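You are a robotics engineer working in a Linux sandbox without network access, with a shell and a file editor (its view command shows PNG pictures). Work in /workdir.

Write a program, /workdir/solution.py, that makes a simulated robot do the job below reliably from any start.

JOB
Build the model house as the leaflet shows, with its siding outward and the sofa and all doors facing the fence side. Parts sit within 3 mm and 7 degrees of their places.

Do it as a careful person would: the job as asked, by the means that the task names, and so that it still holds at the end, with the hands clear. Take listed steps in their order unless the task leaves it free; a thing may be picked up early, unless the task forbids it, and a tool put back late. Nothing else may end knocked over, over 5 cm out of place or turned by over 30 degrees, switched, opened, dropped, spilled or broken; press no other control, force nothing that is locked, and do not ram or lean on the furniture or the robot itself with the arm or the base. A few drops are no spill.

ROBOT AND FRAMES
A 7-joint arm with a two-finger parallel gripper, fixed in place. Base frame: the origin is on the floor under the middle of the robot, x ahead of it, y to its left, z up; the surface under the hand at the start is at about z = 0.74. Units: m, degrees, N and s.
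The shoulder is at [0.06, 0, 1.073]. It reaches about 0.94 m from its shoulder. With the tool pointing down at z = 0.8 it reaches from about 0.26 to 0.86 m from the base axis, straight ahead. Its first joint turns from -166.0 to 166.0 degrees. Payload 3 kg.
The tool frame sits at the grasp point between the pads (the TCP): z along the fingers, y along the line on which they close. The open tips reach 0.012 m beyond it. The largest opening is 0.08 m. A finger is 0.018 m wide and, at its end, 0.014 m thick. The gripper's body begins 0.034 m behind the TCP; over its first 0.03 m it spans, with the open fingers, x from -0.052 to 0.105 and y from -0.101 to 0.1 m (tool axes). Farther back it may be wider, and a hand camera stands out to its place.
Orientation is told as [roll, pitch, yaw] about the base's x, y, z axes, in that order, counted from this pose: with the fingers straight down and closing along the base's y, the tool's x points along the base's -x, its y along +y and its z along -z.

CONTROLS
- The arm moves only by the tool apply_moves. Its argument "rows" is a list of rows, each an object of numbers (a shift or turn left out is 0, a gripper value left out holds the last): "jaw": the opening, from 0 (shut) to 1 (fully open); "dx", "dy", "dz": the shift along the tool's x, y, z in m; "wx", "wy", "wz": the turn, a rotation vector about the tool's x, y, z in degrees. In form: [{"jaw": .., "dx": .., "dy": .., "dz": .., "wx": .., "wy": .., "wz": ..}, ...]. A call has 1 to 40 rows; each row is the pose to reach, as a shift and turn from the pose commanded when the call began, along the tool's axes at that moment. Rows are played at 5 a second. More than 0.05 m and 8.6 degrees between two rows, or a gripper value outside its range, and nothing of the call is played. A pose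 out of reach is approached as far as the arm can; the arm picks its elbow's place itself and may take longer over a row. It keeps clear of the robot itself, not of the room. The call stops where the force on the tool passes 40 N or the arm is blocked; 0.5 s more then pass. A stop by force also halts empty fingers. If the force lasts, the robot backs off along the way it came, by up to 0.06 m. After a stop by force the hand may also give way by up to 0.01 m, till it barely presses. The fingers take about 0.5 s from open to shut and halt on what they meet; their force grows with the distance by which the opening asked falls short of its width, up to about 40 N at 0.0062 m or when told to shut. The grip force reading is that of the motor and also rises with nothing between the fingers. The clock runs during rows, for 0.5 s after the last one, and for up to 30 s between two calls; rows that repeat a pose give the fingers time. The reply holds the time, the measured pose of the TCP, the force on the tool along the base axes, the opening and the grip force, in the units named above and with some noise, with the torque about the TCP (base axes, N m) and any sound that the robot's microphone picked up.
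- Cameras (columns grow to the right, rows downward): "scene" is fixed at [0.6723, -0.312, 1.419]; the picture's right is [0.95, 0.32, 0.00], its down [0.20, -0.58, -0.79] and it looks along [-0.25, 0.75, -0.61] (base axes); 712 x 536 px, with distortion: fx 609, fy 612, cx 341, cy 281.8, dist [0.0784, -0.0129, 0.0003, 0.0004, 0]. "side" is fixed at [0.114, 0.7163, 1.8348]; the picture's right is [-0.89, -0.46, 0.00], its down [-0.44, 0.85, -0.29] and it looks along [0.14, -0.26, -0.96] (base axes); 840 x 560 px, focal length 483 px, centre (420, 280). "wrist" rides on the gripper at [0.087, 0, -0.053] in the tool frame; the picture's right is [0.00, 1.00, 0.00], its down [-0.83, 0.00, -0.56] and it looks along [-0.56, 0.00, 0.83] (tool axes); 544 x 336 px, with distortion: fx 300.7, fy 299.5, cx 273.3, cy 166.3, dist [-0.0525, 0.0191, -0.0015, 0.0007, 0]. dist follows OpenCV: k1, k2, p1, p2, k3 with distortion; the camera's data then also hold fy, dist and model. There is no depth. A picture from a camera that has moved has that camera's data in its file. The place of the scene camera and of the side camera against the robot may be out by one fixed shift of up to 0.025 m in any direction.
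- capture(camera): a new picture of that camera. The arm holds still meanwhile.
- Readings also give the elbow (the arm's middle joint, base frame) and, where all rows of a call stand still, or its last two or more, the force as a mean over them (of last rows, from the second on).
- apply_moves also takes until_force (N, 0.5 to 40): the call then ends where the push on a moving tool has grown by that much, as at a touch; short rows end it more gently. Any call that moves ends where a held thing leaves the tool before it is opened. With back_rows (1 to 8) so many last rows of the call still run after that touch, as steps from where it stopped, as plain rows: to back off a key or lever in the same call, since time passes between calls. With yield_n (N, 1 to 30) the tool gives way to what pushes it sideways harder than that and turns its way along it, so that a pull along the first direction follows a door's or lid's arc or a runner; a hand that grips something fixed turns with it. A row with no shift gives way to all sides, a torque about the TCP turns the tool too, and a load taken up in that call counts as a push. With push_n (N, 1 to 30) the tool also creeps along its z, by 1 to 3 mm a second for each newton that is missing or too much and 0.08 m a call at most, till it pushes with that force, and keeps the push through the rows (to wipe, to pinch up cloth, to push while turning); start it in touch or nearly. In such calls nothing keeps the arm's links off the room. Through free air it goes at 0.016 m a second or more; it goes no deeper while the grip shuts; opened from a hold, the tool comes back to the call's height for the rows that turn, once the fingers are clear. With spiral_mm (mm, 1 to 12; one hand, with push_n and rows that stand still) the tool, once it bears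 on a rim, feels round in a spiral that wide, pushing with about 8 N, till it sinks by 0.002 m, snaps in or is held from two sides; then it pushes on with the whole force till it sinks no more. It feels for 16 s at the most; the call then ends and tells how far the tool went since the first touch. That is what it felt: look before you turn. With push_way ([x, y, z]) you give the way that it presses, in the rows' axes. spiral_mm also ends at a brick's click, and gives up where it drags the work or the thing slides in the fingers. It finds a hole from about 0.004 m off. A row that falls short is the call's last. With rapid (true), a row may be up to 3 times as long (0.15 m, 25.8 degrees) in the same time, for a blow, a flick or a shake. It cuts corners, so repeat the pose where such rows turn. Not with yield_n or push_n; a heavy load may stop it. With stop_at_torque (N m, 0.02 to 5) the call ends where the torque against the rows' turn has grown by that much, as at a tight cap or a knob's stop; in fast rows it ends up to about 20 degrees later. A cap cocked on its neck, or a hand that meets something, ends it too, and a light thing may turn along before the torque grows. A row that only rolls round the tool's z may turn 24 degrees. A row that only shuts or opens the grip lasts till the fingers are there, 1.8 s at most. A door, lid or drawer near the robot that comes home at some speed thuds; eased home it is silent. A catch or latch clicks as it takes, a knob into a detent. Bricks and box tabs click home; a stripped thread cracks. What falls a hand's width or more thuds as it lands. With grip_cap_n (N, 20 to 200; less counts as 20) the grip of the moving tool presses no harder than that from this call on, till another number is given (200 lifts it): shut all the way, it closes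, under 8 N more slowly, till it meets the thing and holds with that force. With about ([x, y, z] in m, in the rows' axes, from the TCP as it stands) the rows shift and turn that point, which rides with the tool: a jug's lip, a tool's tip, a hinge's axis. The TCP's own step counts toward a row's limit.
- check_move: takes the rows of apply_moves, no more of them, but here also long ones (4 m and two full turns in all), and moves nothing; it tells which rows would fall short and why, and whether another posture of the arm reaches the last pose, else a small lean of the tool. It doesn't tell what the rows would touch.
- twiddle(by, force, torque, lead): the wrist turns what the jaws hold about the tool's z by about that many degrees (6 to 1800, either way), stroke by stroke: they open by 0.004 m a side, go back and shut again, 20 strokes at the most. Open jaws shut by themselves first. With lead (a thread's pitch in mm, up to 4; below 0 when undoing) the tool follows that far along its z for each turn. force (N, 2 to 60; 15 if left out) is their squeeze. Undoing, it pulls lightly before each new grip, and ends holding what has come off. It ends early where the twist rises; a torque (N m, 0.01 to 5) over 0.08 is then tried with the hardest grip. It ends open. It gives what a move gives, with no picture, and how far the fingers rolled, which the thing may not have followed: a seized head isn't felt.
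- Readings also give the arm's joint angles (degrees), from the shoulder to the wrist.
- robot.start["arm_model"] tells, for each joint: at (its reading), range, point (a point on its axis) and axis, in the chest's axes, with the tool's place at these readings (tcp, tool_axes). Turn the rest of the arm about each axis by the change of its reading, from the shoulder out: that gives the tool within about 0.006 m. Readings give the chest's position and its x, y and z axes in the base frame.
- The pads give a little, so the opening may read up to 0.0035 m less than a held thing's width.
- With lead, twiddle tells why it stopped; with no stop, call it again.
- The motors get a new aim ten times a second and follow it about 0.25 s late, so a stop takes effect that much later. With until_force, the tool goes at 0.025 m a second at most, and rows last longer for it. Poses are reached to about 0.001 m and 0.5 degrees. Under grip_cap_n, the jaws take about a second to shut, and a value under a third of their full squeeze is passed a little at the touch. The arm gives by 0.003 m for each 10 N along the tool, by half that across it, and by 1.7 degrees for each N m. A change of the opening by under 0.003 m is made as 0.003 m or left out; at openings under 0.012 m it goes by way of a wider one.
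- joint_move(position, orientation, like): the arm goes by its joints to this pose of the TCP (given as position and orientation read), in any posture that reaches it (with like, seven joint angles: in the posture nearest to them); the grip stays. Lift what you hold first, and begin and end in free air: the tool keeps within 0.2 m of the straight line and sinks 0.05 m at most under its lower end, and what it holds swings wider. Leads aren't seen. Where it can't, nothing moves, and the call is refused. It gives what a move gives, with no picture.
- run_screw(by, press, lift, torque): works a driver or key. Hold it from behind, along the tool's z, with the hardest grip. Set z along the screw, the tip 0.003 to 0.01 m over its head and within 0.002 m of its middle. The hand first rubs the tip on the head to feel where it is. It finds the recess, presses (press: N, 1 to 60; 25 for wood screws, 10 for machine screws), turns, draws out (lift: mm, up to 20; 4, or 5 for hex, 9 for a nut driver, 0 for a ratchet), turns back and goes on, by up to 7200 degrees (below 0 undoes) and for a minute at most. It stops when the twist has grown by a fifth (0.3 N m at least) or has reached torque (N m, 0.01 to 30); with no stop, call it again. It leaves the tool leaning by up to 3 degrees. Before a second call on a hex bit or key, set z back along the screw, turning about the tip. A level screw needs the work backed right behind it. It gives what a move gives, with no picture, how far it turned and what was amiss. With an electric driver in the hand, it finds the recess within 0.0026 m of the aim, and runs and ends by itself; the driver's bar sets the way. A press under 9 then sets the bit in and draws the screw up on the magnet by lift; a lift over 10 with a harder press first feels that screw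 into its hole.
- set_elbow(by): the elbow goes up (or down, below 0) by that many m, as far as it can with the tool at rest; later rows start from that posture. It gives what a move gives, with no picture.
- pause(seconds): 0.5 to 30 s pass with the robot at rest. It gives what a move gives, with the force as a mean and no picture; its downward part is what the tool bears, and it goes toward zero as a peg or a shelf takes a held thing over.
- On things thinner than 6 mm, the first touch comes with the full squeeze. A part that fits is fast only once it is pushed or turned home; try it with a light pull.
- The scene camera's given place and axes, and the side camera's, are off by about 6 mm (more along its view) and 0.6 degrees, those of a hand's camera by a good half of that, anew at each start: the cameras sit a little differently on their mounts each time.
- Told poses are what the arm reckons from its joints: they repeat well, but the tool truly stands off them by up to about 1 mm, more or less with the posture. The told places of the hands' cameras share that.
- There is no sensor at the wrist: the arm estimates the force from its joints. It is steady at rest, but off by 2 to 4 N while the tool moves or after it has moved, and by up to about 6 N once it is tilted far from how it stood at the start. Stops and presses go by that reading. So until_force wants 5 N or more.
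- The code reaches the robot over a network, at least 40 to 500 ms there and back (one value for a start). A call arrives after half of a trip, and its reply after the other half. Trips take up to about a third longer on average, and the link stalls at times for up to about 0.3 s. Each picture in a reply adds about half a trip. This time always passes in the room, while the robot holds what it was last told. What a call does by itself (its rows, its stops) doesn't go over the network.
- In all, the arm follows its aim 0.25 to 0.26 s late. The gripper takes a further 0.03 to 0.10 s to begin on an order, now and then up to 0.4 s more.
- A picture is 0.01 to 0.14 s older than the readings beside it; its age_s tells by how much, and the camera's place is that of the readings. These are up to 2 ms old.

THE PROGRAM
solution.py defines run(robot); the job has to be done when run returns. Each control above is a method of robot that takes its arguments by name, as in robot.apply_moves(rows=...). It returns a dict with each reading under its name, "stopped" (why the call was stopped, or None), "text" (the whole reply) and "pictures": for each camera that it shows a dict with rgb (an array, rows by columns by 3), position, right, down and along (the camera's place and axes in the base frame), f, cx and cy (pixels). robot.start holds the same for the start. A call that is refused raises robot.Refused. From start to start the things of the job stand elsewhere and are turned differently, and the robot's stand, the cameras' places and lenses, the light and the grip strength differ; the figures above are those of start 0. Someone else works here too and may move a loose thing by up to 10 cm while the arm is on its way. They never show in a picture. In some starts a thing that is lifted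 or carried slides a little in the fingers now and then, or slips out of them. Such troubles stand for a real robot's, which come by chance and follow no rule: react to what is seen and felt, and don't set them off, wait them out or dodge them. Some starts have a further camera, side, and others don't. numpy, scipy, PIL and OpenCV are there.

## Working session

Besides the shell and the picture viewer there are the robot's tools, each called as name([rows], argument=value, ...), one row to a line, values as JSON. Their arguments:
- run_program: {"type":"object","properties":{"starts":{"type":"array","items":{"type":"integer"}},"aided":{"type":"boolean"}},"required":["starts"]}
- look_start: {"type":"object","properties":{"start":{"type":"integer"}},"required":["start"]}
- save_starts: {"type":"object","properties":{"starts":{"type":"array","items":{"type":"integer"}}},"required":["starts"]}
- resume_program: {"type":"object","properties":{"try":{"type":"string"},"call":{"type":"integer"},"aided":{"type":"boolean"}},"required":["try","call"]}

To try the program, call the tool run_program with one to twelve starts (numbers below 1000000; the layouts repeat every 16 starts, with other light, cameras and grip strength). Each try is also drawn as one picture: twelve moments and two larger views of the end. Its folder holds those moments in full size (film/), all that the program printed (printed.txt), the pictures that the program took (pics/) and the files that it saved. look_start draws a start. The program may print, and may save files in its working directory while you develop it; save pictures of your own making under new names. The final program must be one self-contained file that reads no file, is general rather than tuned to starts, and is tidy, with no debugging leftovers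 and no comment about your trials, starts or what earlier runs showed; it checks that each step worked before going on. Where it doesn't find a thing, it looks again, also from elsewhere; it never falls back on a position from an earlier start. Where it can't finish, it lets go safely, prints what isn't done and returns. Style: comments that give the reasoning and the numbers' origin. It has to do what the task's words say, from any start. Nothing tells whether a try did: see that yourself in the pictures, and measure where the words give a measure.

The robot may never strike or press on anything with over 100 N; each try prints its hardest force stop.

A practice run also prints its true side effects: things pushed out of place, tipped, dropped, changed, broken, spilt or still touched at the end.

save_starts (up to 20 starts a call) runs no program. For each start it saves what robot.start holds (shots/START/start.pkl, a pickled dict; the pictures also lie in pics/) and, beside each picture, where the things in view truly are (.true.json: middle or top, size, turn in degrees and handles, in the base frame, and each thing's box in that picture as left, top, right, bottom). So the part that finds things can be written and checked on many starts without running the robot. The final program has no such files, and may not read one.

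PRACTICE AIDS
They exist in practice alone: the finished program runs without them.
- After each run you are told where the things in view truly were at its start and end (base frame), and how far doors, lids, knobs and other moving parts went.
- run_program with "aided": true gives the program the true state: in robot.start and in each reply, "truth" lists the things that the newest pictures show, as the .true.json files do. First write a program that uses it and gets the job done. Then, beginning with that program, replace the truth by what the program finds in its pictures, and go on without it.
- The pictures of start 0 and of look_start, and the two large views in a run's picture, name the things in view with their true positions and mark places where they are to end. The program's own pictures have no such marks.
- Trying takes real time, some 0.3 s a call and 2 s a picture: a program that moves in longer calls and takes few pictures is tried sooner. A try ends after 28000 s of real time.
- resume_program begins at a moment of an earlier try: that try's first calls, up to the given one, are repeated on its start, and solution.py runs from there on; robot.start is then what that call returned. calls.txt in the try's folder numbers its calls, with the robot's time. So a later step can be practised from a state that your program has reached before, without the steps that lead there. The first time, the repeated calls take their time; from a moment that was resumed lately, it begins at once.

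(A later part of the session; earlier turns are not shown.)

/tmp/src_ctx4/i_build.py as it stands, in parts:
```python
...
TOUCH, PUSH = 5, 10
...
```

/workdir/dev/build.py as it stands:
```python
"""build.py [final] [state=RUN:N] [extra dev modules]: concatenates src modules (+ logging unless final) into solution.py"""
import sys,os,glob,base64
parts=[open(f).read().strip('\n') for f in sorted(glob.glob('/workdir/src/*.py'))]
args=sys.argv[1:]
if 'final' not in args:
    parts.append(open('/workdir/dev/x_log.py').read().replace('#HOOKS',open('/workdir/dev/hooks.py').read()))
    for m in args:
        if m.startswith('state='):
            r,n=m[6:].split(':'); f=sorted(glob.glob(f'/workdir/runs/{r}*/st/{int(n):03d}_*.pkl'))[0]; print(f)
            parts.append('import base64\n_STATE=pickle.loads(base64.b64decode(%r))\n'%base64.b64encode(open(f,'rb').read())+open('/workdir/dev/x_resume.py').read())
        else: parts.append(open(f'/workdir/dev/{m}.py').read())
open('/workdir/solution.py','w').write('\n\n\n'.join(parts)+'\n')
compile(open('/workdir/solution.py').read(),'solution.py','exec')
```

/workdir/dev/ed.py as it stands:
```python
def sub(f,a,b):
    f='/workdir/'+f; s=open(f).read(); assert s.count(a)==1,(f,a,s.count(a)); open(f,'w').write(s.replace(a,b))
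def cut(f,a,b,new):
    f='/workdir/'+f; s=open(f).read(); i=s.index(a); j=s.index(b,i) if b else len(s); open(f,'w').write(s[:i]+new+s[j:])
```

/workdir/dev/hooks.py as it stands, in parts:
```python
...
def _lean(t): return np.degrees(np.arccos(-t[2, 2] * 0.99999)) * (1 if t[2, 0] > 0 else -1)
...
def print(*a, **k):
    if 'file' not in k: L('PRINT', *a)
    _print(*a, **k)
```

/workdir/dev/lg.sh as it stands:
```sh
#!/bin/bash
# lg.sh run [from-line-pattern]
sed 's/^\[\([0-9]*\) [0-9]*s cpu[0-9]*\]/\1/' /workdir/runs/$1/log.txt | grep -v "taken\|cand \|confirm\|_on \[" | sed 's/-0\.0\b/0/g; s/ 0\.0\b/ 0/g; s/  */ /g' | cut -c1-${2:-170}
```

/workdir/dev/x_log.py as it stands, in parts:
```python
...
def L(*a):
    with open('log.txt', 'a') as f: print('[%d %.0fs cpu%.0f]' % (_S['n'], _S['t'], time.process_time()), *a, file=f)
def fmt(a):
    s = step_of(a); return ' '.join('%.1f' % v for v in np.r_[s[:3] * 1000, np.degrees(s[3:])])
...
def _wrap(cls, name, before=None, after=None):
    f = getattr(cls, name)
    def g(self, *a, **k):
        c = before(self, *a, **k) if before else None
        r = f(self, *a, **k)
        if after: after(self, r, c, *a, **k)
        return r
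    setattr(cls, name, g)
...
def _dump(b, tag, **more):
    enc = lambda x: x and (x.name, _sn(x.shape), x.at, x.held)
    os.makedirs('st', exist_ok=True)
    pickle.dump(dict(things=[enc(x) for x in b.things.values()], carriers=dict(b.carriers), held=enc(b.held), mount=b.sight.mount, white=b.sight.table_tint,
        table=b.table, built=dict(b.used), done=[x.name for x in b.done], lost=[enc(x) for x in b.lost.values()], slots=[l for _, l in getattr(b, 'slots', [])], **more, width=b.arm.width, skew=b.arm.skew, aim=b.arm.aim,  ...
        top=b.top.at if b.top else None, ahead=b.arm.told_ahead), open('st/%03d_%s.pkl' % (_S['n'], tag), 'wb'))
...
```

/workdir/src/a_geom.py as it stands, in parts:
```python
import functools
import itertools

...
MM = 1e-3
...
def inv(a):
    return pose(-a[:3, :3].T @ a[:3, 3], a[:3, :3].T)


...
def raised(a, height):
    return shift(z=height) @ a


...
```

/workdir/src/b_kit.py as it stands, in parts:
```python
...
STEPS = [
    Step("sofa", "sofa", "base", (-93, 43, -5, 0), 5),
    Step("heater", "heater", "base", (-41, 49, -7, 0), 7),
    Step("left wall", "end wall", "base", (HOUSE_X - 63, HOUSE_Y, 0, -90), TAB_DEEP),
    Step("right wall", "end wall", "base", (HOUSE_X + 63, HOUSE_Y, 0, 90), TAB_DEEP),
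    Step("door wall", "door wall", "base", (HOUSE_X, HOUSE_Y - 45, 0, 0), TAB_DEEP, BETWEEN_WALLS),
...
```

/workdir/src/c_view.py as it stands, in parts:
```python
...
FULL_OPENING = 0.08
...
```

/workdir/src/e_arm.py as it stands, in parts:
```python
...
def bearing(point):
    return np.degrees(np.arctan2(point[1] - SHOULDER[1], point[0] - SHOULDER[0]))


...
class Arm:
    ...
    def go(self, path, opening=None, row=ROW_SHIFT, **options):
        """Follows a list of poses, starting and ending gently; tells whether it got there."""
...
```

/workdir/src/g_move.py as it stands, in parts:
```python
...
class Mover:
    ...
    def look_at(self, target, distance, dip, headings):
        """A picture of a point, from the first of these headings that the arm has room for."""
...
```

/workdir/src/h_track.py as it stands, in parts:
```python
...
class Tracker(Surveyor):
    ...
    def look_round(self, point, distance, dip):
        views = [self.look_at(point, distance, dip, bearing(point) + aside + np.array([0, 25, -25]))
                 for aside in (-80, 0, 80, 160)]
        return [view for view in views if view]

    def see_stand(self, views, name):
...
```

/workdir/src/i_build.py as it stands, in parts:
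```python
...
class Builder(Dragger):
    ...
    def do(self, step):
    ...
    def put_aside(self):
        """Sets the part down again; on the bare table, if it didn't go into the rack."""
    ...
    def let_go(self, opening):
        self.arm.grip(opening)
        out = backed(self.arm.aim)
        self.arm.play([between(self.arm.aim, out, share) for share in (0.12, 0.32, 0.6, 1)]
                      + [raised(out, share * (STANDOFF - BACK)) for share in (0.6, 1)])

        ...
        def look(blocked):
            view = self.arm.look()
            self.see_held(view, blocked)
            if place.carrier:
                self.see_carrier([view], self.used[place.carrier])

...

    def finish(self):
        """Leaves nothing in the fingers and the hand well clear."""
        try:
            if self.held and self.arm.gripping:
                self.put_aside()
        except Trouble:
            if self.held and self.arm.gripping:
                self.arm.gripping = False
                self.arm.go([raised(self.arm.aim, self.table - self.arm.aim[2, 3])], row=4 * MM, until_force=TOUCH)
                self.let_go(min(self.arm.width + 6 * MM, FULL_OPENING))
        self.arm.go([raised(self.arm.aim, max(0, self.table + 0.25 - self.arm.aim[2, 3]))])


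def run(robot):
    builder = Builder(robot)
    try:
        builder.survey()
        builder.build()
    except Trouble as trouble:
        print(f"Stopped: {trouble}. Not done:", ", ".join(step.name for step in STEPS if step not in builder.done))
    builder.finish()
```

```bash
cd /workdir; cat src/d_trace.py; cat dev/x_resume.py; cat dev/lg2.sh
```

```text
# ---------------------------------------------------------------- finding a part that has fallen
# It may lie any way, on anything. So many thousand poses are tried against
# whatever the pictures show that the known things don't explain.

@functools.cache
def coat_of(shape, count=700):
    """Points on a shape's surface with their normals and paints; any leading share is spread evenly."""
    hulls, dice = [ConvexHull(corners) for corners in shape.corners], np.random.default_rng(0)
    faces = np.concatenate([hull.points[hull.simplices] for hull in hulls])
    areas = np.linalg.norm(np.cross(faces[:, 1] - faces[:, 0], faces[:, 2] - faces[:, 0]), axis=1) / 2
    pick = dice.choice(len(faces), 8 * count, p=areas / areas.sum())
    points = (dice.dirichlet(np.ones(3), len(pick))[..., None] * faces[pick]).sum(1)
    normals = np.concatenate([hull.equations[:, :3] for hull in hulls])[pick]
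    bare = shape.clearance(points + 0.2 * MM * normals) > 0
    coat, order, free = np.c_[points, 0.01 * normals][bare], [0], np.inf
    while len(order) < count:
        free = np.minimum(free, np.linalg.norm(coat - coat[order[-1]], axis=1))
        order.append(free.argmax())
    nearest = cKDTree(np.c_[shape.spot_points, 0.01 * shape.spot_normals] * [1, 1, 1, 3, 3, 3]).query(
        coat[order] * [1, 1, 1, 3, 3, 3])[1]
    return coat[order, :3], coat[order, 3:] / 0.01, shape.spot_paints[nearest], areas.sum() * bare.mean()


def cast(eye, ends, bodies):
    """For each sight line, the share of it that is free, and the index of the body that it meets."""
    shares = np.array([body.shape.first_hit(apply(inv(body.at), eye), apply(inv(body.at), ends)) for body in bodies])
    return shares.min(0), shares.argmin(0)


def carried(poses, points):
    """Points at each of many poses, as (axis, pose, point)."""
    return (poses[:, :3, :3] @ points.T + poses[:, :3, 3:]).transpose(1, 0, 2)


class Ground:
    """The heights of the known things round a point."""

    def __init__(self, bodies, centre, span, floor):
        self.bodies, self.floor = bodies, floor
        self.corner, line = centre[:2] - span, np.arange(0, 2 * span, CELL)
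        self.cells = np.stack(np.meshgrid(*(self.corner[:, None] + line), [floor], indexing="ij"), -1)[:, :, 0]
        eye = np.r_[centre[:2], floor + 100]   # so far up that its sight lines are upright
        self.cells[..., 2] += 100 * (1 - cast(eye, self.cells.reshape(-1, 3), bodies)[0].reshape(len(line), -1))
        # A point within a cell of a wall's side may lie beside that wall or on it.
        self.low, self.high = (f(self.cells[..., 2], 3) for f in (ndimage.minimum_filter, ndimage.maximum_filter))

    def gaps(self, poses, shape):
        """How far a shape at each pose is over the things at most and at least, and over the table."""
        x, y, z = carried(poses, np.r_[shape.hull[::1 + len(shape.hull) // 24], coat_of(shape)[0][:60]])
        i, j = (np.clip(np.round((a - low) / CELL).astype(int), 0, len(self.low) - 1)
                for a, low in zip((x, y), self.corner))
        return (z - self.low[i, j]).min(1), (z - self.high[i, j]).min(1), z.min(1) - self.floor

    def amiss(self, poses, shape, entry):
        """By how much each pose floats, or sinks in deeper than a slot would let it."""
        most, least, table = self.gaps(poses, shape)
        return np.maximum(0, np.max([least - 2 * MM, -most - entry - 1 * MM, -table - 1 * MM], axis=0))


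class Backdrop:
    """A picture, at half size, as evidence for a shape against the known things."""
    DOUBT = 0.1       # how alike a paint counts at worst
    CHANCE = 0.25     # what a line scores in the ridges by chance
    USUAL = 0.3       # the distance from which a picture counts as one
    EDGE_WORTH = 0.012   # an edge found weighs as much as a strip of paint this wide

    def __init__(self, sight, view, shape, others):
        self.view, self.shape, self.camera = view, shape, view.tool @ sight.mount
        others = [body.moved(view.tool @ body.at, False) if body.held else body
                  for body in [*others, *fingers(view.opening)]]
        tint = view.tint[::2, ::2].reshape(-1, 3)
        size = view.tint[::2, ::2].shape[:2]
        lens = np.r_[np.c_[np.diag(view.focal), view.centre], [[0, 0, 1]]]
        rays = cv2.undistortPoints(2.0 * np.indices(size)[::-1].reshape(2, -1).T[:, None].copy(), lens, view.dist)
        rays = np.c_[rays[:, 0], np.ones(len(tint))] @ self.camera[:3, :3].T
        depth, met = cast(self.camera[:3, 3], self.camera[:3, 3] + rays, others)
        explained, plain = np.zeros((2, len(tint)), np.float32)
        known_edges = np.zeros((8, *size), np.uint8)
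        for k, body in enumerate(others):
            own = np.flatnonzero((met == k) & (depth < 1))
            if len(own) and body.shape.paints:
                points = apply(inv(body.at), self.camera[:3, 3] + depth[own, None] * rays[own])
                spots = cKDTree(body.shape.spot_points).query(points, k=4)[1]
                for paint in set(body.shape.spot_paints):
                    near = (body.shape.spot_paints == paint)[spots].any(1)
                    explained[own] = np.maximum(explained[own], near * sight.likeness(tint[own], paint))
                plain[own] = 1
                _, _, uv, normal = sight.outline(view, body, others, spacing=2)
                for aside in (-1, 0, 1):
                    known_edges[(way_of(normal) + aside) % 8, *(uv[:, ::-1] / 2).astype(int).T] = 1
        square = np.ones((3, 3), np.uint8)
        explained, plain = cv2.dilate(explained.reshape(size), square), cv2.erode(plain.reshape(size), square)
        self.depth = cv2.dilate(depth.reshape(size).astype(np.float32), square)
        self.paints, self.paint_of = np.unique(coat_of(shape)[2], return_inverse=True)
        self.colour = np.array([np.log((sight.likeness(tint, paint).reshape(size) + self.DOUBT)
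                                       / (explained + self.DOUBT)) * plain for paint in self.paints])
        self.open = plain * (1 - np.array([cv2.dilate(mask, square) for mask in known_edges]))
        self.edges = {slack: (view.ridges(slack)[:, ::2, ::2] - self.CHANCE) * self.open for slack in (2, 4)}

    def lookup(self, points):
        """Rows and columns of camera points (axis first), whether they are in sight, and their pixels."""
        uv, inside = self.view.pixels(points.reshape(3, -1).T)
        column, row = (uv.T * inside / 2 + 0.5).astype(int).reshape(2, *points.shape[1:])
        inside = inside.reshape(row.shape) & (points[2] < self.depth[row, column] + 2 * MM)
        return row, column, inside

    def oddness(self, points):
        """How much the picture looks like a piece of the shape at these points; NaN where they are hidden."""
        image = np.maximum(self.colour.max(0), 0) + 2 * np.maximum(self.edges[2].max(0), 0)
        row, column, inside = self.lookup(apply(inv(self.camera), points).T)
        return np.where(inside, image[row, column], np.nan)

    def score(self, poses, count, slack):
        """The evidence for each pose, from so many samples of paint and of edge."""
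        shape, poses = self.shape, (inv(self.camera) @ poses).astype(np.float32)
        eyes = -(poses[:, None, :3, 3] @ poses[:, :3, :3])[:, 0]
        points, normals, _, area = coat_of(shape)
        facing = np.maximum(eyes @ normals[:count].T - (normals * points).sum(1)[:count], 0)
        points = carried(poses, points[:count])
        row, column, inside = self.lookup(points)
        # Each sample counts by the pixels that it stands for.
        paint = self.colour[self.paint_of[:count], row, column] * inside * facing * self.USUAL ** 2 / points[2] ** 3
        k = np.argsort(shape.rank)[:count]
        f1, f2 = (eyes @ n[k].T - (n[k] * shape.points[k]).sum(1) > 0 for n in (shape.n1, shape.n2))
        points, ahead = carried(poses, shape.sharp[k]), (poses[:, :3, :3] @ shape.along[k].T).transpose(1, 0, 2)
        ahead = ahead[:2] - points[:2] * ahead[2] / points[2]
        row, column, inside = self.lookup(points)
        edges = self.edges[slack][way_of(np.stack([-ahead[1], ahead[0]], -1)), row, column] * np.hypot(*ahead)
        edges = edges * inside * ((f1 != f2) | (f1 & ~shape.rim_only[k])) * self.USUAL / points[2]
        return paint.mean(1) + edges.mean(1) * len(shape.points) * MM * self.EDGE_WORTH / area


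class Tracer(Finder):
    """Finds a part however it lies."""
    dice = np.random.default_rng(0)

    def scattered(self, backdrops, shape, ground, count):
        """Poses of all kinds that rest on the ground where the pictures show something odd."""
        width = np.sort(shape.high - shape.low)[1]
        odd = np.array([b.oddness(ground.cells.reshape(-1, 3) + 0.2 * width * Z) for b in backdrops])
        odd = (np.nansum(odd, 0) / (np.isfinite(odd).sum(0) + 1)).reshape(ground.low.shape)
        odd = ndimage.gaussian_filter(odd, width / CELL / 3).ravel() ** 4 + 1e-12
        poses = np.tile(np.eye(4), (count, 1, 1))
        # Half of them lie level on a side; the others lean, as against something.
        lean = self.dice.normal(size=(count, 3)) * [0.35, 0.35, 0] * (np.arange(count) % 2)[:, None]
        turns = Rotation.from_rotvec(lean) * Rotation.from_rotvec(np.outer(self.dice.uniform(0, 2 * np.pi, count), Z))
        poses[:, :3, :3] = turns.as_matrix() @ self.dice.choice(SQUARE_TURNS, count)
        poses[:, :3, 3] = (self.dice.choice(ground.cells.reshape(-1, 3), count, p=odd / odd.sum())
                           - poses[:, :3, :3] @ shape.middle)
        poses[:, 2, 3] -= ground.gaps(poses, shape)[0]
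        return poses

    def shaken(self, poses, shape, size, copies):
        """Copies of each pose, moved at random by about this size; the first copy stays."""
        moves = self.dice.normal(size=(len(poses), copies, 6)) * size * np.repeat([1, 1 / shape.radius], 3)
        moves *= self.dice.uniform(0.2, 1.5, (len(poses), copies, 1))
        moves[:, ::2, 2:5] = moves[:, 0] = 0
        out = np.repeat(poses[:, None], copies, axis=1)
        out[..., :3, :3] = Rotation.from_rotvec(moves[..., 3:].reshape(-1, 3)).as_matrix().reshape(
            -1, copies, 3, 3) @ out[..., :3, :3]
        out[..., :3, 3] += moves[..., :3] + (poses[:, None, :3, :3] - out[..., :3, :3]) @ shape.middle
        return out

    def trace(self, views, body, others, ground, hints, entry):
        """The best Finding of a part. hints: poses that it is likely to have; entry: how deep it may sit."""
        shape, sizes = body.shape, body.shape.high - body.shape.low
        backdrops = [Backdrop(self, view, shape, ground.bodies) for view in views]
        # A part turned over within its own outline looks much the same.
        flips = np.array([pose(shape.middle - rot @ shape.middle, rot) for rot in SQUARE_TURNS
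                          if (np.abs(np.abs(rot @ sizes) - sizes) < 0.45 * sizes).all()])

        def score(poses, count, slack):
            return np.concatenate([sum(b.score(some, count, slack) for b in backdrops)
                                   - ground.amiss(some, shape, entry) / (20 * MM)
                                   for some in np.array_split(poses, 1 + len(poses) * count // 100000)])

        def bettered(poses, keep, size, count, slack):
            poses = poses[np.argsort(-score(poses, count, slack))[:keep]]
            for shrink in (1, 1, 0.8, 0.8, 0.6, 0.6, 0.45, 0.45):
                tries = self.shaken(poses, shape, shrink * size, 24)
                best = score(tries.reshape(-1, 4, 4), count, slack).reshape(len(poses), -1).argmax(1)
                poses = tries[np.arange(len(poses)), best]
            return poses[np.argsort(-score(poses, count, slack))]

        def best_fit(poses):
            bodies = [self.fit(views, body.moved(at), others, (3, 3, 3, 4, 4, 4), (5, 3, 2))[0] for at in poses]
            found = [self.judge(views, b, others) for b in bodies]
            totals = score(np.array([b.at for b in bodies]), 700, 2) + [f.merit for f in found]
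            return found[totals.argmax()]

        coarse = 2 * MM + shape.radius / 12
        poses = bettered(self.scattered(backdrops, shape, ground, 30000), 80, coarse, 100, 4)
        poses = np.r_[(distinct(poses, shape, 5)[:, None] @ flips).reshape(-1, 4, 4), hints]
        poses = bettered(distinct(bettered(poses, 60, 0.6 * coarse, 250, 4), shape, 10), 10, 0.25 * coarse, 700, 2)
        best = best_fit(distinct(poses, shape, 4)).body.at
        poses = bettered(distinct(best @ flips, shape, 24), 5, 0.25 * coarse, 700, 2)
        return best_fit([best, *poses])


def misplacement(shape, at, goal):
    """How far a part is from another pose, or from one that looks the same: as a pose in that one's frame."""
    off = inv(goal) @ at
    yaw = yaw_of(off)
    return turn(Z, (wrap(yaw, shape.period) if shape.period else 0) - yaw) @ off


def distinct(poses, shape, count):
    """The first few of these poses that really differ."""
    out = []
    for at in poses:
        offs = (misplacement(shape, at, other) for other in out)
        if len(out) < count and all(np.abs(apply(off, shape.hull) - shape.hull).max() > 0.3 * shape.radius
                                    for off in offs):
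            out.append(at)
    return np.array(out)
def _restore(b):
    d = _STATE; dec = lambda x: x and Body(x[0], _SHAPES[x[1]], x[2], x[3])
    b.things = {x[0]: dec(x) for x in d['things']}; b.carriers = d['carriers']; b.held = dec(d['held']); b.sight.mount = d['mount']; b.sight.table_tint = d['white']
    b.table = d['table']; b.used = dict(d['built']); b.arm.gripping = bool(b.held); b.arm.aim = d['aim']; b.arm.skew = d['skew']; b.arm.at = d['skew'] @ b.arm.at; b.unknown = TALLEST['loose part']; b.views = []
    b.top = Body('table', TABLE_TOP, d['top']); b.lost = {x[0]: dec(x) for x in d['lost']}; b.done = [s for s in STEPS if s.name in d['done']]
    b.slots = [(Place('rack', (*s, 0, y), 8), l) for (s, y), l in zip(itertools.product(RACK_FENCE_SLOTS + RACK_WALL_SLOTS, (0, 180)), d['slots'])]
    if 'old' in d: b.lost[d['old'][0]] = Body(d['old'][0], _SHAPES[d['old'][1]], d['result'])
    return b
Surveyor.survey = _restore
_init = Arm.__init__
def _arm_init(s, robot):
    robot.start = {**robot.start, 'pictures': {'wrist': dict(rgb=np.zeros((8, 8, 3)), f=1, cx=0, cy=0, right=Y, down=X, along=-Z, position=Z)}} if 'position' in robot.start else robot.start
    _init(s, robot); s.told_ahead = _STATE.get('ahead', 0)
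Arm.__init__ = _arm_init
_insist = Builder.insist
Builder.insist = lambda s, step: 1 if step in s.done else _insist(s, step)
#!/bin/bash
# lg2.sh run from to : compact part of a log
sh /workdir/dev/lg.sh $1 400 | awk -v a=$2 -v b=$3 '$1>=a && $1<=b' | grep -v "see_stand\|push10 ok\|push5 ok" | sed -E 's/\| slid e[0-9.]+ p[0-9.]+( -?[0-9.]+){6}//; s/vs truth/vt/; s/ j \[.*//; s/ \[\] F/ F/; s/call apply_moves//; s/\[ +/[/g; s/\. / /g; s/\.\]/]/g' | cut -c1-${4:-165}
```

```bash
cd /workdir; cat > /tmp/e1.py <<'EOF'
from dev.ed import *
sub('src/a_geom.py', "import functools\n", "import contextlib\nimport functools\n")
cut('src/i_build.py', "    def finish(self):", "def run(robot):", '''    def finish(self):
        """Leaves nothing in the fingers and the hand well clear."""
        arm = self.arm
        with contextlib.suppress(Trouble):
            if self.held and arm.gripping:
                self.put_aside()
        with contextlib.suppress(Trouble):
            if self.held and arm.gripping:   # with no place for it, it goes straight down till it touches
                arm.go([raised(arm.aim, self.table - arm.aim[2, 3])], row=4 * MM, until_force=TOUCH)
                self.let_go(min(arm.width + 6 * MM, FULL_OPENING))
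        with contextlib.suppress(Trouble):
            arm.go([raised(arm.aim, max(0, self.table + 0.25 - arm.aim[2, 3]))])


''')
EOF
cat dev/ed.py; PYTHONPATH=. python /tmp/e1.py; tail -30 src/i_build.py
```

```text
def sub(f,a,b):
    f='/workdir/'+f; s=open(f).read(); assert s.count(a)==1,(f,a,s.count(a)); open(f,'w').write(s.replace(a,b))
def cut(f,a,b,new):
    f='/workdir/'+f; s=open(f).read(); i=s.index(a); j=s.index(b,i) if b else len(s); open(f,'w').write(s[:i]+new+s[j:])
        self.let_go(hold.opening)
        views = [self.arm.look()] + self.side_view(name, self.arm.aim)
        if carrier:
            self.see_carrier(views, carrier)
        if not self.seen_at(views, name, place):
            self.lose(name)
            raise Trouble("it doesn't seem to sit right")

    def finish(self):
        """Leaves nothing in the fingers and the hand well clear."""
        arm = self.arm
        with contextlib.suppress(Trouble):
            if self.held and arm.gripping:
                self.put_aside()
        with contextlib.suppress(Trouble):
            if self.held and arm.gripping:   # with no place for it, it goes straight down till it touches
                arm.go([raised(arm.aim, self.table - arm.aim[2, 3])], row=4 * MM, until_force=TOUCH)
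                self.let_go(min(arm.width + 6 * MM, FULL_OPENING))
        with contextlib.suppress(Trouble):
            arm.go([raised(arm.aim, max(0, self.table + 0.25 - arm.aim[2, 3]))])


def run(robot):
    builder = Builder(robot)
    try:
        builder.survey()
        builder.build()
    except Trouble as trouble:
        print(f"Stopped: {trouble}. Not done:", ", ".join(step.name for step in STEPS if step not in builder.done))
    builder.finish()
```

```bash
cd /workdir; cat > /tmp/e2.py <<'EOF'
from dev.ed import *
sub('src/i_build.py', '''        print(f"Stopped: {trouble}. Not done:", ", ".join(step.name for step in STEPS if step not in builder.done))
    builder.finish()''', '''        print(f"Stopped: {trouble}. Not done:", ", ".join(step.name for step in STEPS if step not in builder.done))
    finally:
        builder.finish()''')
sub('src/h_track.py', '''        views = [self.look_at(point, distance, dip, bearing(point) + aside + np.array([0, 25, -25]))
                 for aside in (-80, 0, 80, 160)]
        return [view for view in views if view]''', '''        views = [self.look_at(point, distance, dip, bearing(point) + aside + np.array([0, 25, -25]))
                 for aside in (-80, 0, 80, 160)]
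        # Where there is no room to look from any side, a look from where the hand is has to do.
        return [view for view in views if view] or [self.arm.look()]''')
EOF
PYTHONPATH=. python /tmp/e2.py
cat >> dev/hooks.py <<'EOF'
_wrap(Dragger, 'plan_drag', after=lambda s, r, c, part, body: (L('DRAG', body.name, 'by', fmt(inv(body.at) @ r[0][-1] @ body.at), 'lean %.0f' % _lean(r[1])), _dump(s, 'drag')))
EOF
python dev/build.py
```

```text
(no output)
```

run_program(starts=[205,201,196,199,200], aided=false)

```text
start 205: the program ran to its end; ended at 840 s after 360 calls; force stops 0; side effects: none; picture: runs/024_start205/film.png
truly, at the start (base frame, m): garden base middle [0.305, 0.425, 0.75], turned -45.0 degrees; end wall middle [0.101, 0.659, 0.789], turned -19.0 degrees; end wall middle [0.116, 0.702, 0.789], turned -19.0 degrees; window wall middle [0.131, 0.744, 0.785], turned -19.0 degrees; door wall middle [0.086, 0.617, 0.785], turned -19.0 degrees; fence panel middle [0.111, 0.823, 0.768], turned -19.0 degrees; fence panel middle [0.196, 0.793, 0.768], turned -19.0 degrees; model sofa middle [0.118, 0.315, 0.753], turned -15.0 degrees; model water heater middle [0.145, 0.376, 0.763], turned 62.0 degrees; attic floor middle [0.6, 0.28, 0.753], turned -37.0 degrees; house roof middle [0.456, 0.2, 0.768], turned -50.0 degrees; chimney middle [0.208, 0.275, 0.761], turned 46.0 degrees; model garage middle [0.291, 0.181, 0.762], turned 33.0 degrees; garage roof middle [0.602, 0.011, 0.748], turned -37.0 degrees; model pool middle [0.042, 0.496, 0.75], turned 165.0 degrees; model doghouse middle [0.49, 0.481, 0.755], turned 31.0 degrees
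truly, at the end (base frame, m): garden base middle [0.305, 0.425, 0.75], turned -45.0 degrees; end wall middle [0.231, 0.547, 0.791], turned -134.0 degrees; end wall middle [0.321, 0.459, 0.791], turned 45.0 degrees; window wall middle [0.307, 0.535, 0.787], turned 136.0 degrees; door wall middle [0.244, 0.471, 0.787], turned -44.0 degrees; fence panel middle [0.156, 0.448, 0.77], turned -44.0 degrees; fence panel middle [0.223, 0.382, 0.77], turned -44.0 degrees; model sofa middle [0.268, 0.521, 0.768], turned -44.0 degrees; attic floor middle [0.275, 0.503, 0.835], turned 135.0 degrees; house roof middle [0.275, 0.504, 0.858], turned -45.0 degrees; chimney middle [0.312, 0.467, 0.877], turned 45.0 degrees; model garage middle [0.365, 0.429, 0.777], turned -44.0 degrees; garage roof middle [0.365, 0.429, 0.8], turned 135.0 degrees; model pool middle [0.43, 0.375, 0.765], turned -163.0 degrees; model doghouse middle [0.361, 0.306, 0.77], turned -44.0 degrees; leaflet middle [0.566, 0.612, 0.873], turned -47.0 degrees

start 201: the program ran to its end; ended at 964 s after 405 calls; force stops 0; side effects: none; picture: runs/024_start201/film.png
truly, at the start (base frame, m): garden base middle [0.5, 0.178, 0.75], turned 94.0 degrees; end wall middle [0.481, 0.501, 0.789], turned -82.0 degrees; end wall middle [0.526, 0.508, 0.789], turned -82.0 degrees; window wall middle [0.57, 0.515, 0.785], turned -82.0 degrees; door wall middle [0.437, 0.495, 0.785], turned -82.0 degrees; fence panel middle [0.631, 0.569, 0.768], turned -82.0 degrees; fence panel middle [0.644, 0.48, 0.768], turned -82.0 degrees; model sofa middle [0.274, 0.476, 0.753], turned 40.0 degrees; model water heater middle [0.297, 0.004, 0.763], turned 137.0 degrees; attic floor middle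 [0.558, -0.084, 0.753], turned -91.0 degrees; house roof middle [0.412, -0.089, 0.768], turned -85.0 degrees; chimney middle [0.308, -0.1, 0.761], turned 132.0 degrees; model garage middle [0.539, -0.308, 0.762], turned 116.0 degrees; garage roof middle [0.387, -0.264, 0.748], turned -63.0 degrees; model pool middle [0.309, 0.15, 0.75], turned -14.0 degrees; model doghouse middle [0.602, -0.188, 0.755], turned -113.0 degrees
truly, at the end (base frame, m): garden base middle [0.5, 0.178, 0.75], turned 94.0 degrees; end wall middle [0.475, 0.038, 0.791], turned 4.0 degrees; end wall middle [0.466, 0.164, 0.791], turned -176.0 degrees; window wall middle [0.426, 0.097, 0.787], turned -86.0 degrees; door wall middle [0.515, 0.103, 0.787], turned 94.0 degrees; fence panel middle [0.596, 0.062, 0.77], turned -86.0 degrees; fence panel middle [0.589, 0.156, 0.77], turned 94.0 degrees; model sofa middle [0.463, 0.083, 0.768], turned 94.0 degrees; model water heater middle [0.454, 0.134, 0.776], turned 124.0 degrees; attic floor middle [0.47, 0.1, 0.835], turned -86.0 degrees; house roof middle [0.47, 0.1, 0.858], turned 94.0 degrees; chimney middle [0.466, 0.151, 0.877], turned -175.0 degrees; model garage middle [0.452, 0.215, 0.777], turned 94.0 degrees; garage roof middle [0.452, 0.214, 0.8], turned -86.0 degrees; model pool middle [0.44, 0.298, 0.765], turned 40.0 degrees; model doghouse middle [0.536, 0.305, 0.77], turned 94.0 degrees
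sofa: it isn't where it was

start 196: the program ran to its end; ended at 928 s after 383 calls; force stops 0; side effects: none; picture: runs/024_start196/film.png
truly, at the start (base frame, m): garden base middle [0.369, 0.486, 0.75], turned -44.0 degrees; end wall middle [0.055, 0.634, 0.789], turned -27.0 degrees; end wall middle [0.075, 0.674, 0.789], turned -27.0 degrees; window wall middle [0.096, 0.714, 0.785], turned -27.0 degrees; door wall middle [0.034, 0.594, 0.785], turned -27.0 degrees; fence panel middle [0.087, 0.795, 0.768], turned -27.0 degrees; fence panel middle [0.167, 0.754, 0.768], turned -27.0 degrees; model sofa middle [0.112, 0.46, 0.753], turned -50.0 degrees; model water heater middle [0.422, 0.088, 0.763], turned -48.0 degrees; attic floor middle [0.608, 0.306, 0.753], turned -34.0 degrees; house roof middle [0.496, 0.221, 0.768], turned -46.0 degrees; chimney middle [0.384, 0.273, 0.761], turned 85.0 degrees; model garage middle [0.612, 0.035, 0.762], turned -11.0 degrees; garage roof middle [0.386, 0.188, 0.748], turned 47.0 degrees; model pool middle [0.276, 0.328, 0.75], turned -35.0 degrees; model doghouse middle [0.591, 0.14, 0.755], turned -119.0 degrees
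truly, at the end (base frame, m): garden base middle [0.369, 0.483, 0.75], turned -45.0 degrees; end wall middle [0.295, 0.605, 0.791], turned -135.0 degrees; end wall middle [0.385, 0.516, 0.791], turned 45.0 degrees; window wall middle [0.372, 0.593, 0.787], turned 135.0 degrees; door wall middle [0.308, 0.529, 0.787], turned -45.0 degrees; fence panel middle [0.22, 0.506, 0.77], turned -45.0 degrees; fence panel middle [0.287, 0.44, 0.77], turned -45.0 degrees; model water heater middle [0.374, 0.546, 0.776], turned -18.0 degrees; attic floor middle [0.34, 0.561, 0.835], turned 135.0 degrees; house roof middle [0.34, 0.561, 0.858], turned -45.0 degrees; chimney middle [0.377, 0.524, 0.877], turned 135.0 degrees; model garage middle [0.429, 0.487, 0.777], turned -45.0 degrees; garage roof middle [0.429, 0.487, 0.8], turned 135.0 degrees; model pool middle [0.494, 0.432, 0.765], turned 40.0 degrees; model doghouse middle [0.426, 0.364, 0.77], turned -44.0 degrees; leaflet middle [0.572, 0.647, 0.873], turned -43.0 degrees

start 199: the program ran to its end; ended at 1049 s after 436 calls; force stops 0; side effects: none; picture: runs/024_start199/film.png
truly, at the start (base frame, m): garden base middle [0.356, 0.479, 0.75], turned -44.0 degrees; end wall middle [0.0, 0.629, 0.789], turned -54.0 degrees; end wall middle [0.037, 0.656, 0.789], turned -54.0 degrees; window wall middle [0.074, 0.682, 0.785], turned -54.0 degrees; door wall middle [-0.036, 0.603, 0.785], turned -54.0 degrees; fence panel middle [0.103, 0.758, 0.768], turned -54.0 degrees; fence panel middle [0.155, 0.685, 0.768], turned -54.0 degrees; model sofa middle [0.294, 0.308, 0.753], turned 1.0 degrees; model water heater middle [0.162, 0.472, 0.763], turned -65.0 degrees; attic floor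 middle [0.625, 0.32, 0.753], turned 136.0 degrees; house roof middle [0.465, 0.205, 0.768], turned -126.0 degrees; chimney middle [0.533, 0.061, 0.761], turned -82.0 degrees; model garage middle [0.601, 0.171, 0.762], turned -135.0 degrees; garage roof middle [0.644, 0.067, 0.748], turned -73.0 degrees; model pool middle [0.164, 0.331, 0.75], turned 121.0 degrees; model doghouse middle [0.736, 0.247, 0.755], turned 15.0 degrees
truly, at the end (base frame, m): garden base middle [0.355, 0.479, 0.75], turned -44.0 degrees; end wall middle [0.279, 0.6, 0.791], turned -134.0 degrees; end wall middle [0.371, 0.513, 0.791], turned 46.0 degrees; window wall middle [0.356, 0.589, 0.787], turned 136.0 degrees; door wall middle [0.294, 0.524, 0.787], turned -44.0 degrees; fence panel middle [0.274, 0.435, 0.77], turned -44.0 degrees; fence panel middle [0.206, 0.499, 0.77], turned -44.0 degrees; model sofa middle [0.318, 0.575, 0.768], turned -44.0 degrees; model water heater middle [0.359, 0.543, 0.776], turned -102.0 degrees; attic floor middle [0.325, 0.556, 0.835], turned 136.0 degrees; house roof middle [0.325, 0.556, 0.858], turned -44.0 degrees; chimney middle [0.362, 0.52, 0.877], turned -44.0 degrees; model garage middle [0.415, 0.484, 0.777], turned -43.0 degrees; garage roof middle [0.415, 0.484, 0.8], turned 136.0 degrees; model pool middle [0.481, 0.431, 0.765], turned 170.0 degrees; model doghouse middle [0.414, 0.361, 0.77], turned -44.0 degrees
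window wall: it doesn't go in
window wall: it doesn't go in

start 200: the program ran to its end; ended at 1039 s after 440 calls; force stops 0; side effects: none; picture: runs/024_start200/film.png
truly, at the start (base frame, m): garden base middle [0.292, 0.506, 0.75], turned -45.0 degrees; end wall middle [0.006, 0.606, 0.789], turned -44.0 degrees; end wall middle [0.037, 0.639, 0.789], turned -44.0 degrees; window wall middle [0.068, 0.671, 0.785], turned -44.0 degrees; door wall middle [-0.025, 0.574, 0.785], turned -44.0 degrees; fence panel middle [0.082, 0.752, 0.768], turned -44.0 degrees; fence panel middle [0.147, 0.69, 0.768], turned -44.0 degrees; model sofa middle [-0.071, 0.526, 0.753], turned -111.0 degrees; model water heater middle [0.12, 0.399, 0.763], turned -135.0 degrees; attic floor middle [0.509, 0.352, 0.753], turned -40.0 degrees; house roof middle [0.431, 0.219, 0.768], turned -45.0 degrees; chimney middle [0.293, 0.166, 0.761], turned -56.0 degrees; model garage middle [0.673, 0.279, 0.762], turned 134.0 degrees; garage roof middle [0.626, 0.154, 0.748], turned 64.0 degrees; model pool middle [0.259, 0.275, 0.75], turned -70.0 degrees; model doghouse middle [0.772, 0.309, 0.755], turned -23.0 degrees
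truly, at the end (base frame, m): garden base middle [0.291, 0.505, 0.75], turned -46.0 degrees; end wall middle [0.22, 0.628, 0.791], turned -136.0 degrees; end wall middle [0.308, 0.537, 0.791], turned 44.0 degrees; window wall middle [0.296, 0.614, 0.787], turned 134.0 degrees; door wall middle [0.232, 0.551, 0.787], turned -46.0 degrees; fence panel middle [0.209, 0.463, 0.77], turned -46.0 degrees; fence panel middle [0.143, 0.53, 0.77], turned -46.0 degrees; model sofa middle [0.257, 0.601, 0.768], turned -45.0 degrees; model water heater middle [0.297, 0.568, 0.776], turned -150.0 degrees; attic floor middle [0.263, 0.583, 0.835], turned -46.0 degrees; house roof middle [0.264, 0.583, 0.858], turned -46.0 degrees; chimney middle [0.3, 0.545, 0.877], turned -46.0 degrees; model garage middle [0.352, 0.508, 0.777], turned -45.0 degrees; garage roof middle [0.352, 0.508, 0.8], turned 135.0 degrees; model pool middle [0.415, 0.452, 0.765], turned -8.0 degrees; model doghouse middle [0.346, 0.385, 0.77], turned -46.0 degrees
sofa: it doesn't seem to sit right
doghouse: it isn't where it was
```

```bash
cd /workdir; ls runs | tail -8; ls runs/024_start205 runs/024_start205/film; cat runs/024_start205/printed.txt | head; head -c 600 runs/024_start205/calls.txt; ls dev
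```

```text
022_start31
022_start34
022_start41
024_start196
024_start199
024_start200
024_start201
024_start205
runs/024_start205:
calls.log
calls.txt
film
film.png
log.txt
pics
printed.txt
solution.py
st

runs/024_start205/film:
00_0s.png
01_30s.png
02_103s.png
03_132s.png
04_171s.png
05_222s.png
06_265s.png
07_334s.png
08_436s.png
09_544s.png
10_700s.png
11_840s.png
1 3.7 s apply_moves
2 3.9 s capture
3 6.5 s apply_moves
4 6.7 s capture
5 16.0 s apply_moves
6 16.1 s capture
7 18.3 s apply_moves
8 18.5 s capture
9 20.6 s apply_moves
10 20.8 s capture
11 23.0 s apply_moves
12 23.1 s capture
13 25.1 s apply_moves
14 25.2 s capture
15 27.4 s apply_moves
16 27.6 s capture
17 29.7 s apply_moves
18 29.9 s capture
19 34.1 s apply_moves
20 34.2 s capture
21 39.8 s apply_moves
22 40.0 s capture
23 43.2 s apply_moves
24 43.3 s capture
25 48.5 s apply_moves
26 48.7 s capture
27 70.9 s apply_moves
28 71.1 s capture
29 103.3 s apply_moves
30 103.5 s capture
31 107.4 s build.py
cal008.pkl
crop.py
data.py
ed.py
explib.py
geo.py
held.py
heldtest.py
hooks.py
lg.sh
lg2.sh
mc.py
mcdrag.py
mont.py
replay.py
retrace.py
st.py
why.py
x_drop.py
x_exp1.py
x_exp2.py
x_finger.py
x_log.py
x_resume.py
x_survey.py
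```

View /workdir/runs/024_start205/film.png

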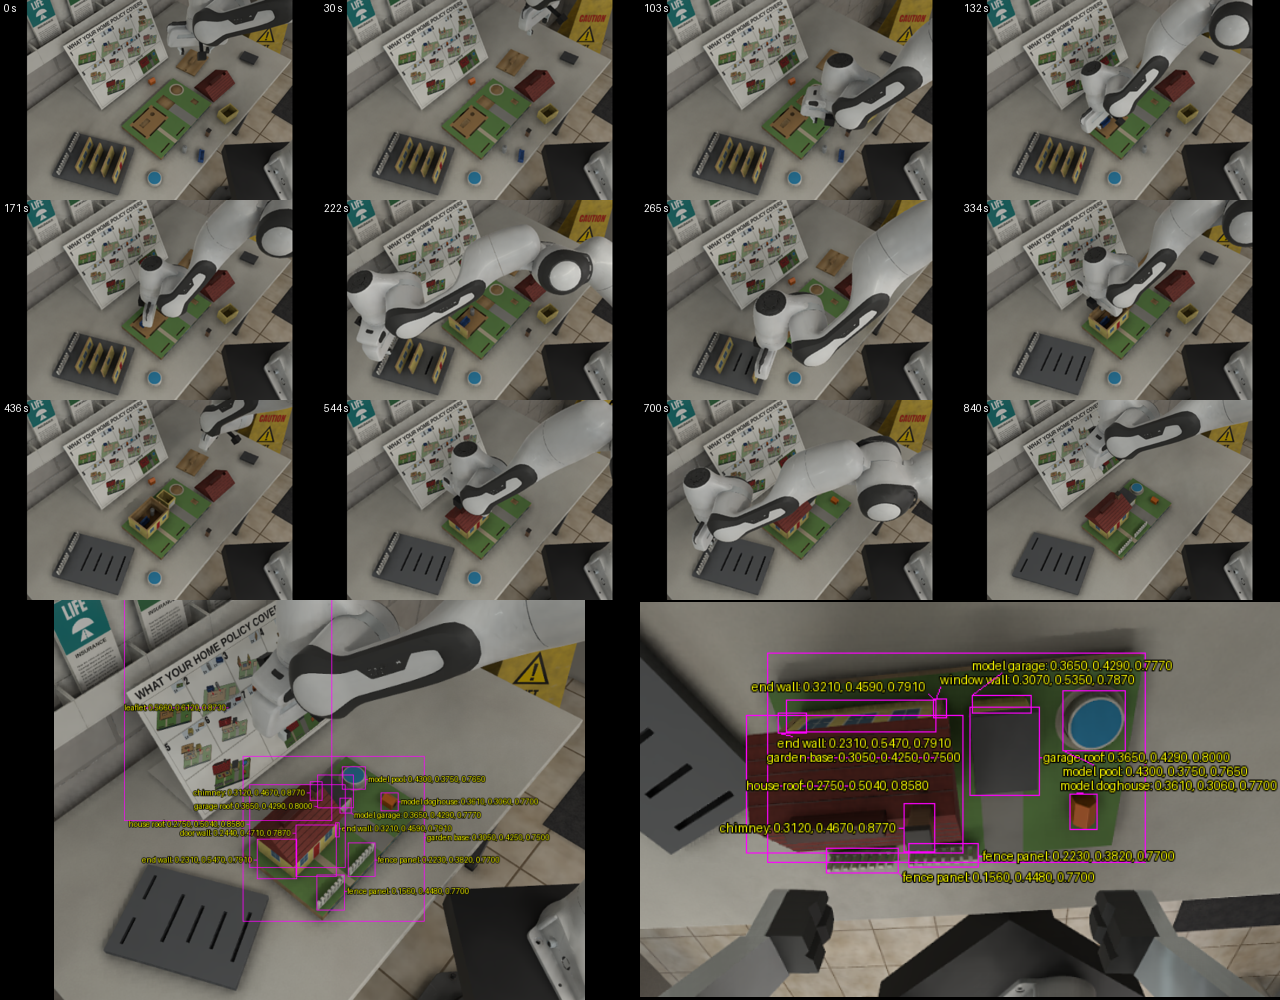

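```bash
cd /workdir; grep -n "TAKE\|PRINT\|PLACED" runs/024_start199/log.txt | cut -c1-150 | sed -n 8,26p; grep -c SPIRAL runs/024_start*/log.txt
```

```text
67:[107 255s cpu69]   PLACED wall 3 e0.81 p0.73 0.2 0.8 -0.1 0.5 -0.3 -0.3 
68:[107 255s cpu71] TAKE wall 1 c0.3 w6 a256 at [ 0.  0. 53.] lean -0 j7 -26 up [0. 0. 1.]
77:[126 299s cpu76]   PLACED wall 1 e0.92 p0.80 0.1 1.1 -0.2 0.8 -0.0 -0.3 
78:[126 299s cpu77] TAKE wall 4 c0.7 w6 a256 at [ 0.  0. 57.] lean -0 j7 -37 up [0. 0. 1.]
99:[161 386s cpu93] PRINT window wall: it doesn't go in
120:[181 421s cpu101] PRINT window wall: it doesn't go in
124:[190 438s cpu105]   PLACED wall 4 e0.86 p0.78 -1.3 0.9 0.1 0.4 -0.2 -0.0 
125:[190 438s cpu105] TAKE wall 4 c0.6 w6 a256 at [ 0.  0. 53.] lean -0 j7 -184 up [0. 0. 1.]
134:[210 485s cpu109]   PLACED wall 4 e0.83 p0.82 -0.1 -0.1 0.3 -0.2 -0.5 0.0 
136:[218 500s cpu110]   PLACED sofa e0.81 p0.37 -0.1 0.5 0.4 0.6 0.3 -0.9 
137:[218 500s cpu112]   PLACED heater e0.81 p0.38 -0.1 -0.0 0.7 0.5 -0.1 0.4 
138:[218 500s cpu114]   PLACED wall 2 e0.89 p0.32 0.1 0.1 -0.1 0.0 -0.3 0.3 
139:[218 500s cpu117]   PLACED wall 3 e0.80 p0.75 0.2 0.2 0.0 0.2 0.2 0.1 
140:[218 500s cpu120]   PLACED wall 1 e0.93 p0.65 -0.3 0.2 0.4 0.0 -0.1 -0.2 
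141:[218 500s cpu122]   PLACED wall 4 e0.76 p0.79 0.7 0.6 -0.4 0.6 -0.1 -0.0 
142:[218 500s cpu123] TAKE garage c1.2 w66 a256 at [15.  0. 39.] lean -0 j7 -28 up [0. 0. 1.]
152:[239 556s cpu127]   PLACED garage e0.90 p0.67 0.3 0.2 -0.1 -0.1 -0.1 0.2 
154:[247 573s cpu129]   PLACED sofa e0.81 p0.35 -0.2 0.4 0.5 0.6 0.6 -0.9 
155:[247 573s cpu131]   PLACED heater e0.79 p0.36 -0.0 -0.3 0.5 -0.2 -0.2 -0.3 
runs/024_start196/log.txt:2
runs/024_start199/log.txt:1
runs/024_start200/log.txt:1
runs/024_start201/log.txt:1
runs/024_start205/log.txt:0
```

```bash
cd /workdir; sh dev/lg2.sh 024_start200 25 110 170 | grep -v "cand\|confirm\|set_elbow" | head -50
```

```text
27 calibrated -3.3 0.8 3.3 -0.1 0.2 -0.3 table 0.7395 
29 surveyed [('door wall', 0), ('end wall', 0), ('end wall', 0), ('window wall', 0)]
29 TAKE sofa c2.8 w20 a160 at [13 0 19] lean -0 j7 36 up [0 0 1]
34 see_part e0.83 p0.79 -0.1 -0.1 0 0 0 0.4 
41 see_held e0.50 p0.65 -0.4 0 10.9 0 12.7 0 MOVED 
44 push5 STOP at-end [1.4 -0.7 2.3] F [2.7 -0.1 2.3]
49 NOT PLACED sofa e0.82 p0.66 -2.2 0.1 2.5 0.1 6.7 0.5 
49 PRINT sofa: it doesn't seem to sit right
57 trace sofa e0.84 p0.70 [0.257 0.604 0.77 ] up [-0.11 0.05 0.99] 
66 trace sofa e0.80 p0.67 [0.257 0.604 0.77 ] up [-0.11 0.04 0.99] 
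66 TAKE sofa c3.2 w20 a160 at [0 0 19] lean -7 j7 -73 up [-0.11 0.04 0.99]
71 see_part e0.74 p0.64 0 -0.2 0.1 0 0 -0.4 
78 see_held e0.69 p0.66 0 0 0 0 0.3 0 
81 push5 STOP at-end [-0.6 -0.1 2.7] F [1.6 -1 1.1]
86 PLACED sofa e0.81 p0.64 -0.4 -0.2 0 0.2 0.3 0.5 
94 PLACED sofa e0.85 p0.68 -0.6 -0.4 0 0.4 0.2 0 
94 TAKE heater c0.4 w18 a96 at [0 0 30] lean -0 j7 -7 up [0 0 1]
99 see_part e0.64 p0.60 -0.6 0.2 0.3 0 -0.1 -0.5 
106 see_held e0.71 p0.54 -0.3 -0.1 -0.1 0 -0.2 0 
109 push5 STOP at-end [-0.3 -0.1 3 ] F [0 -0.8 0.8]
```

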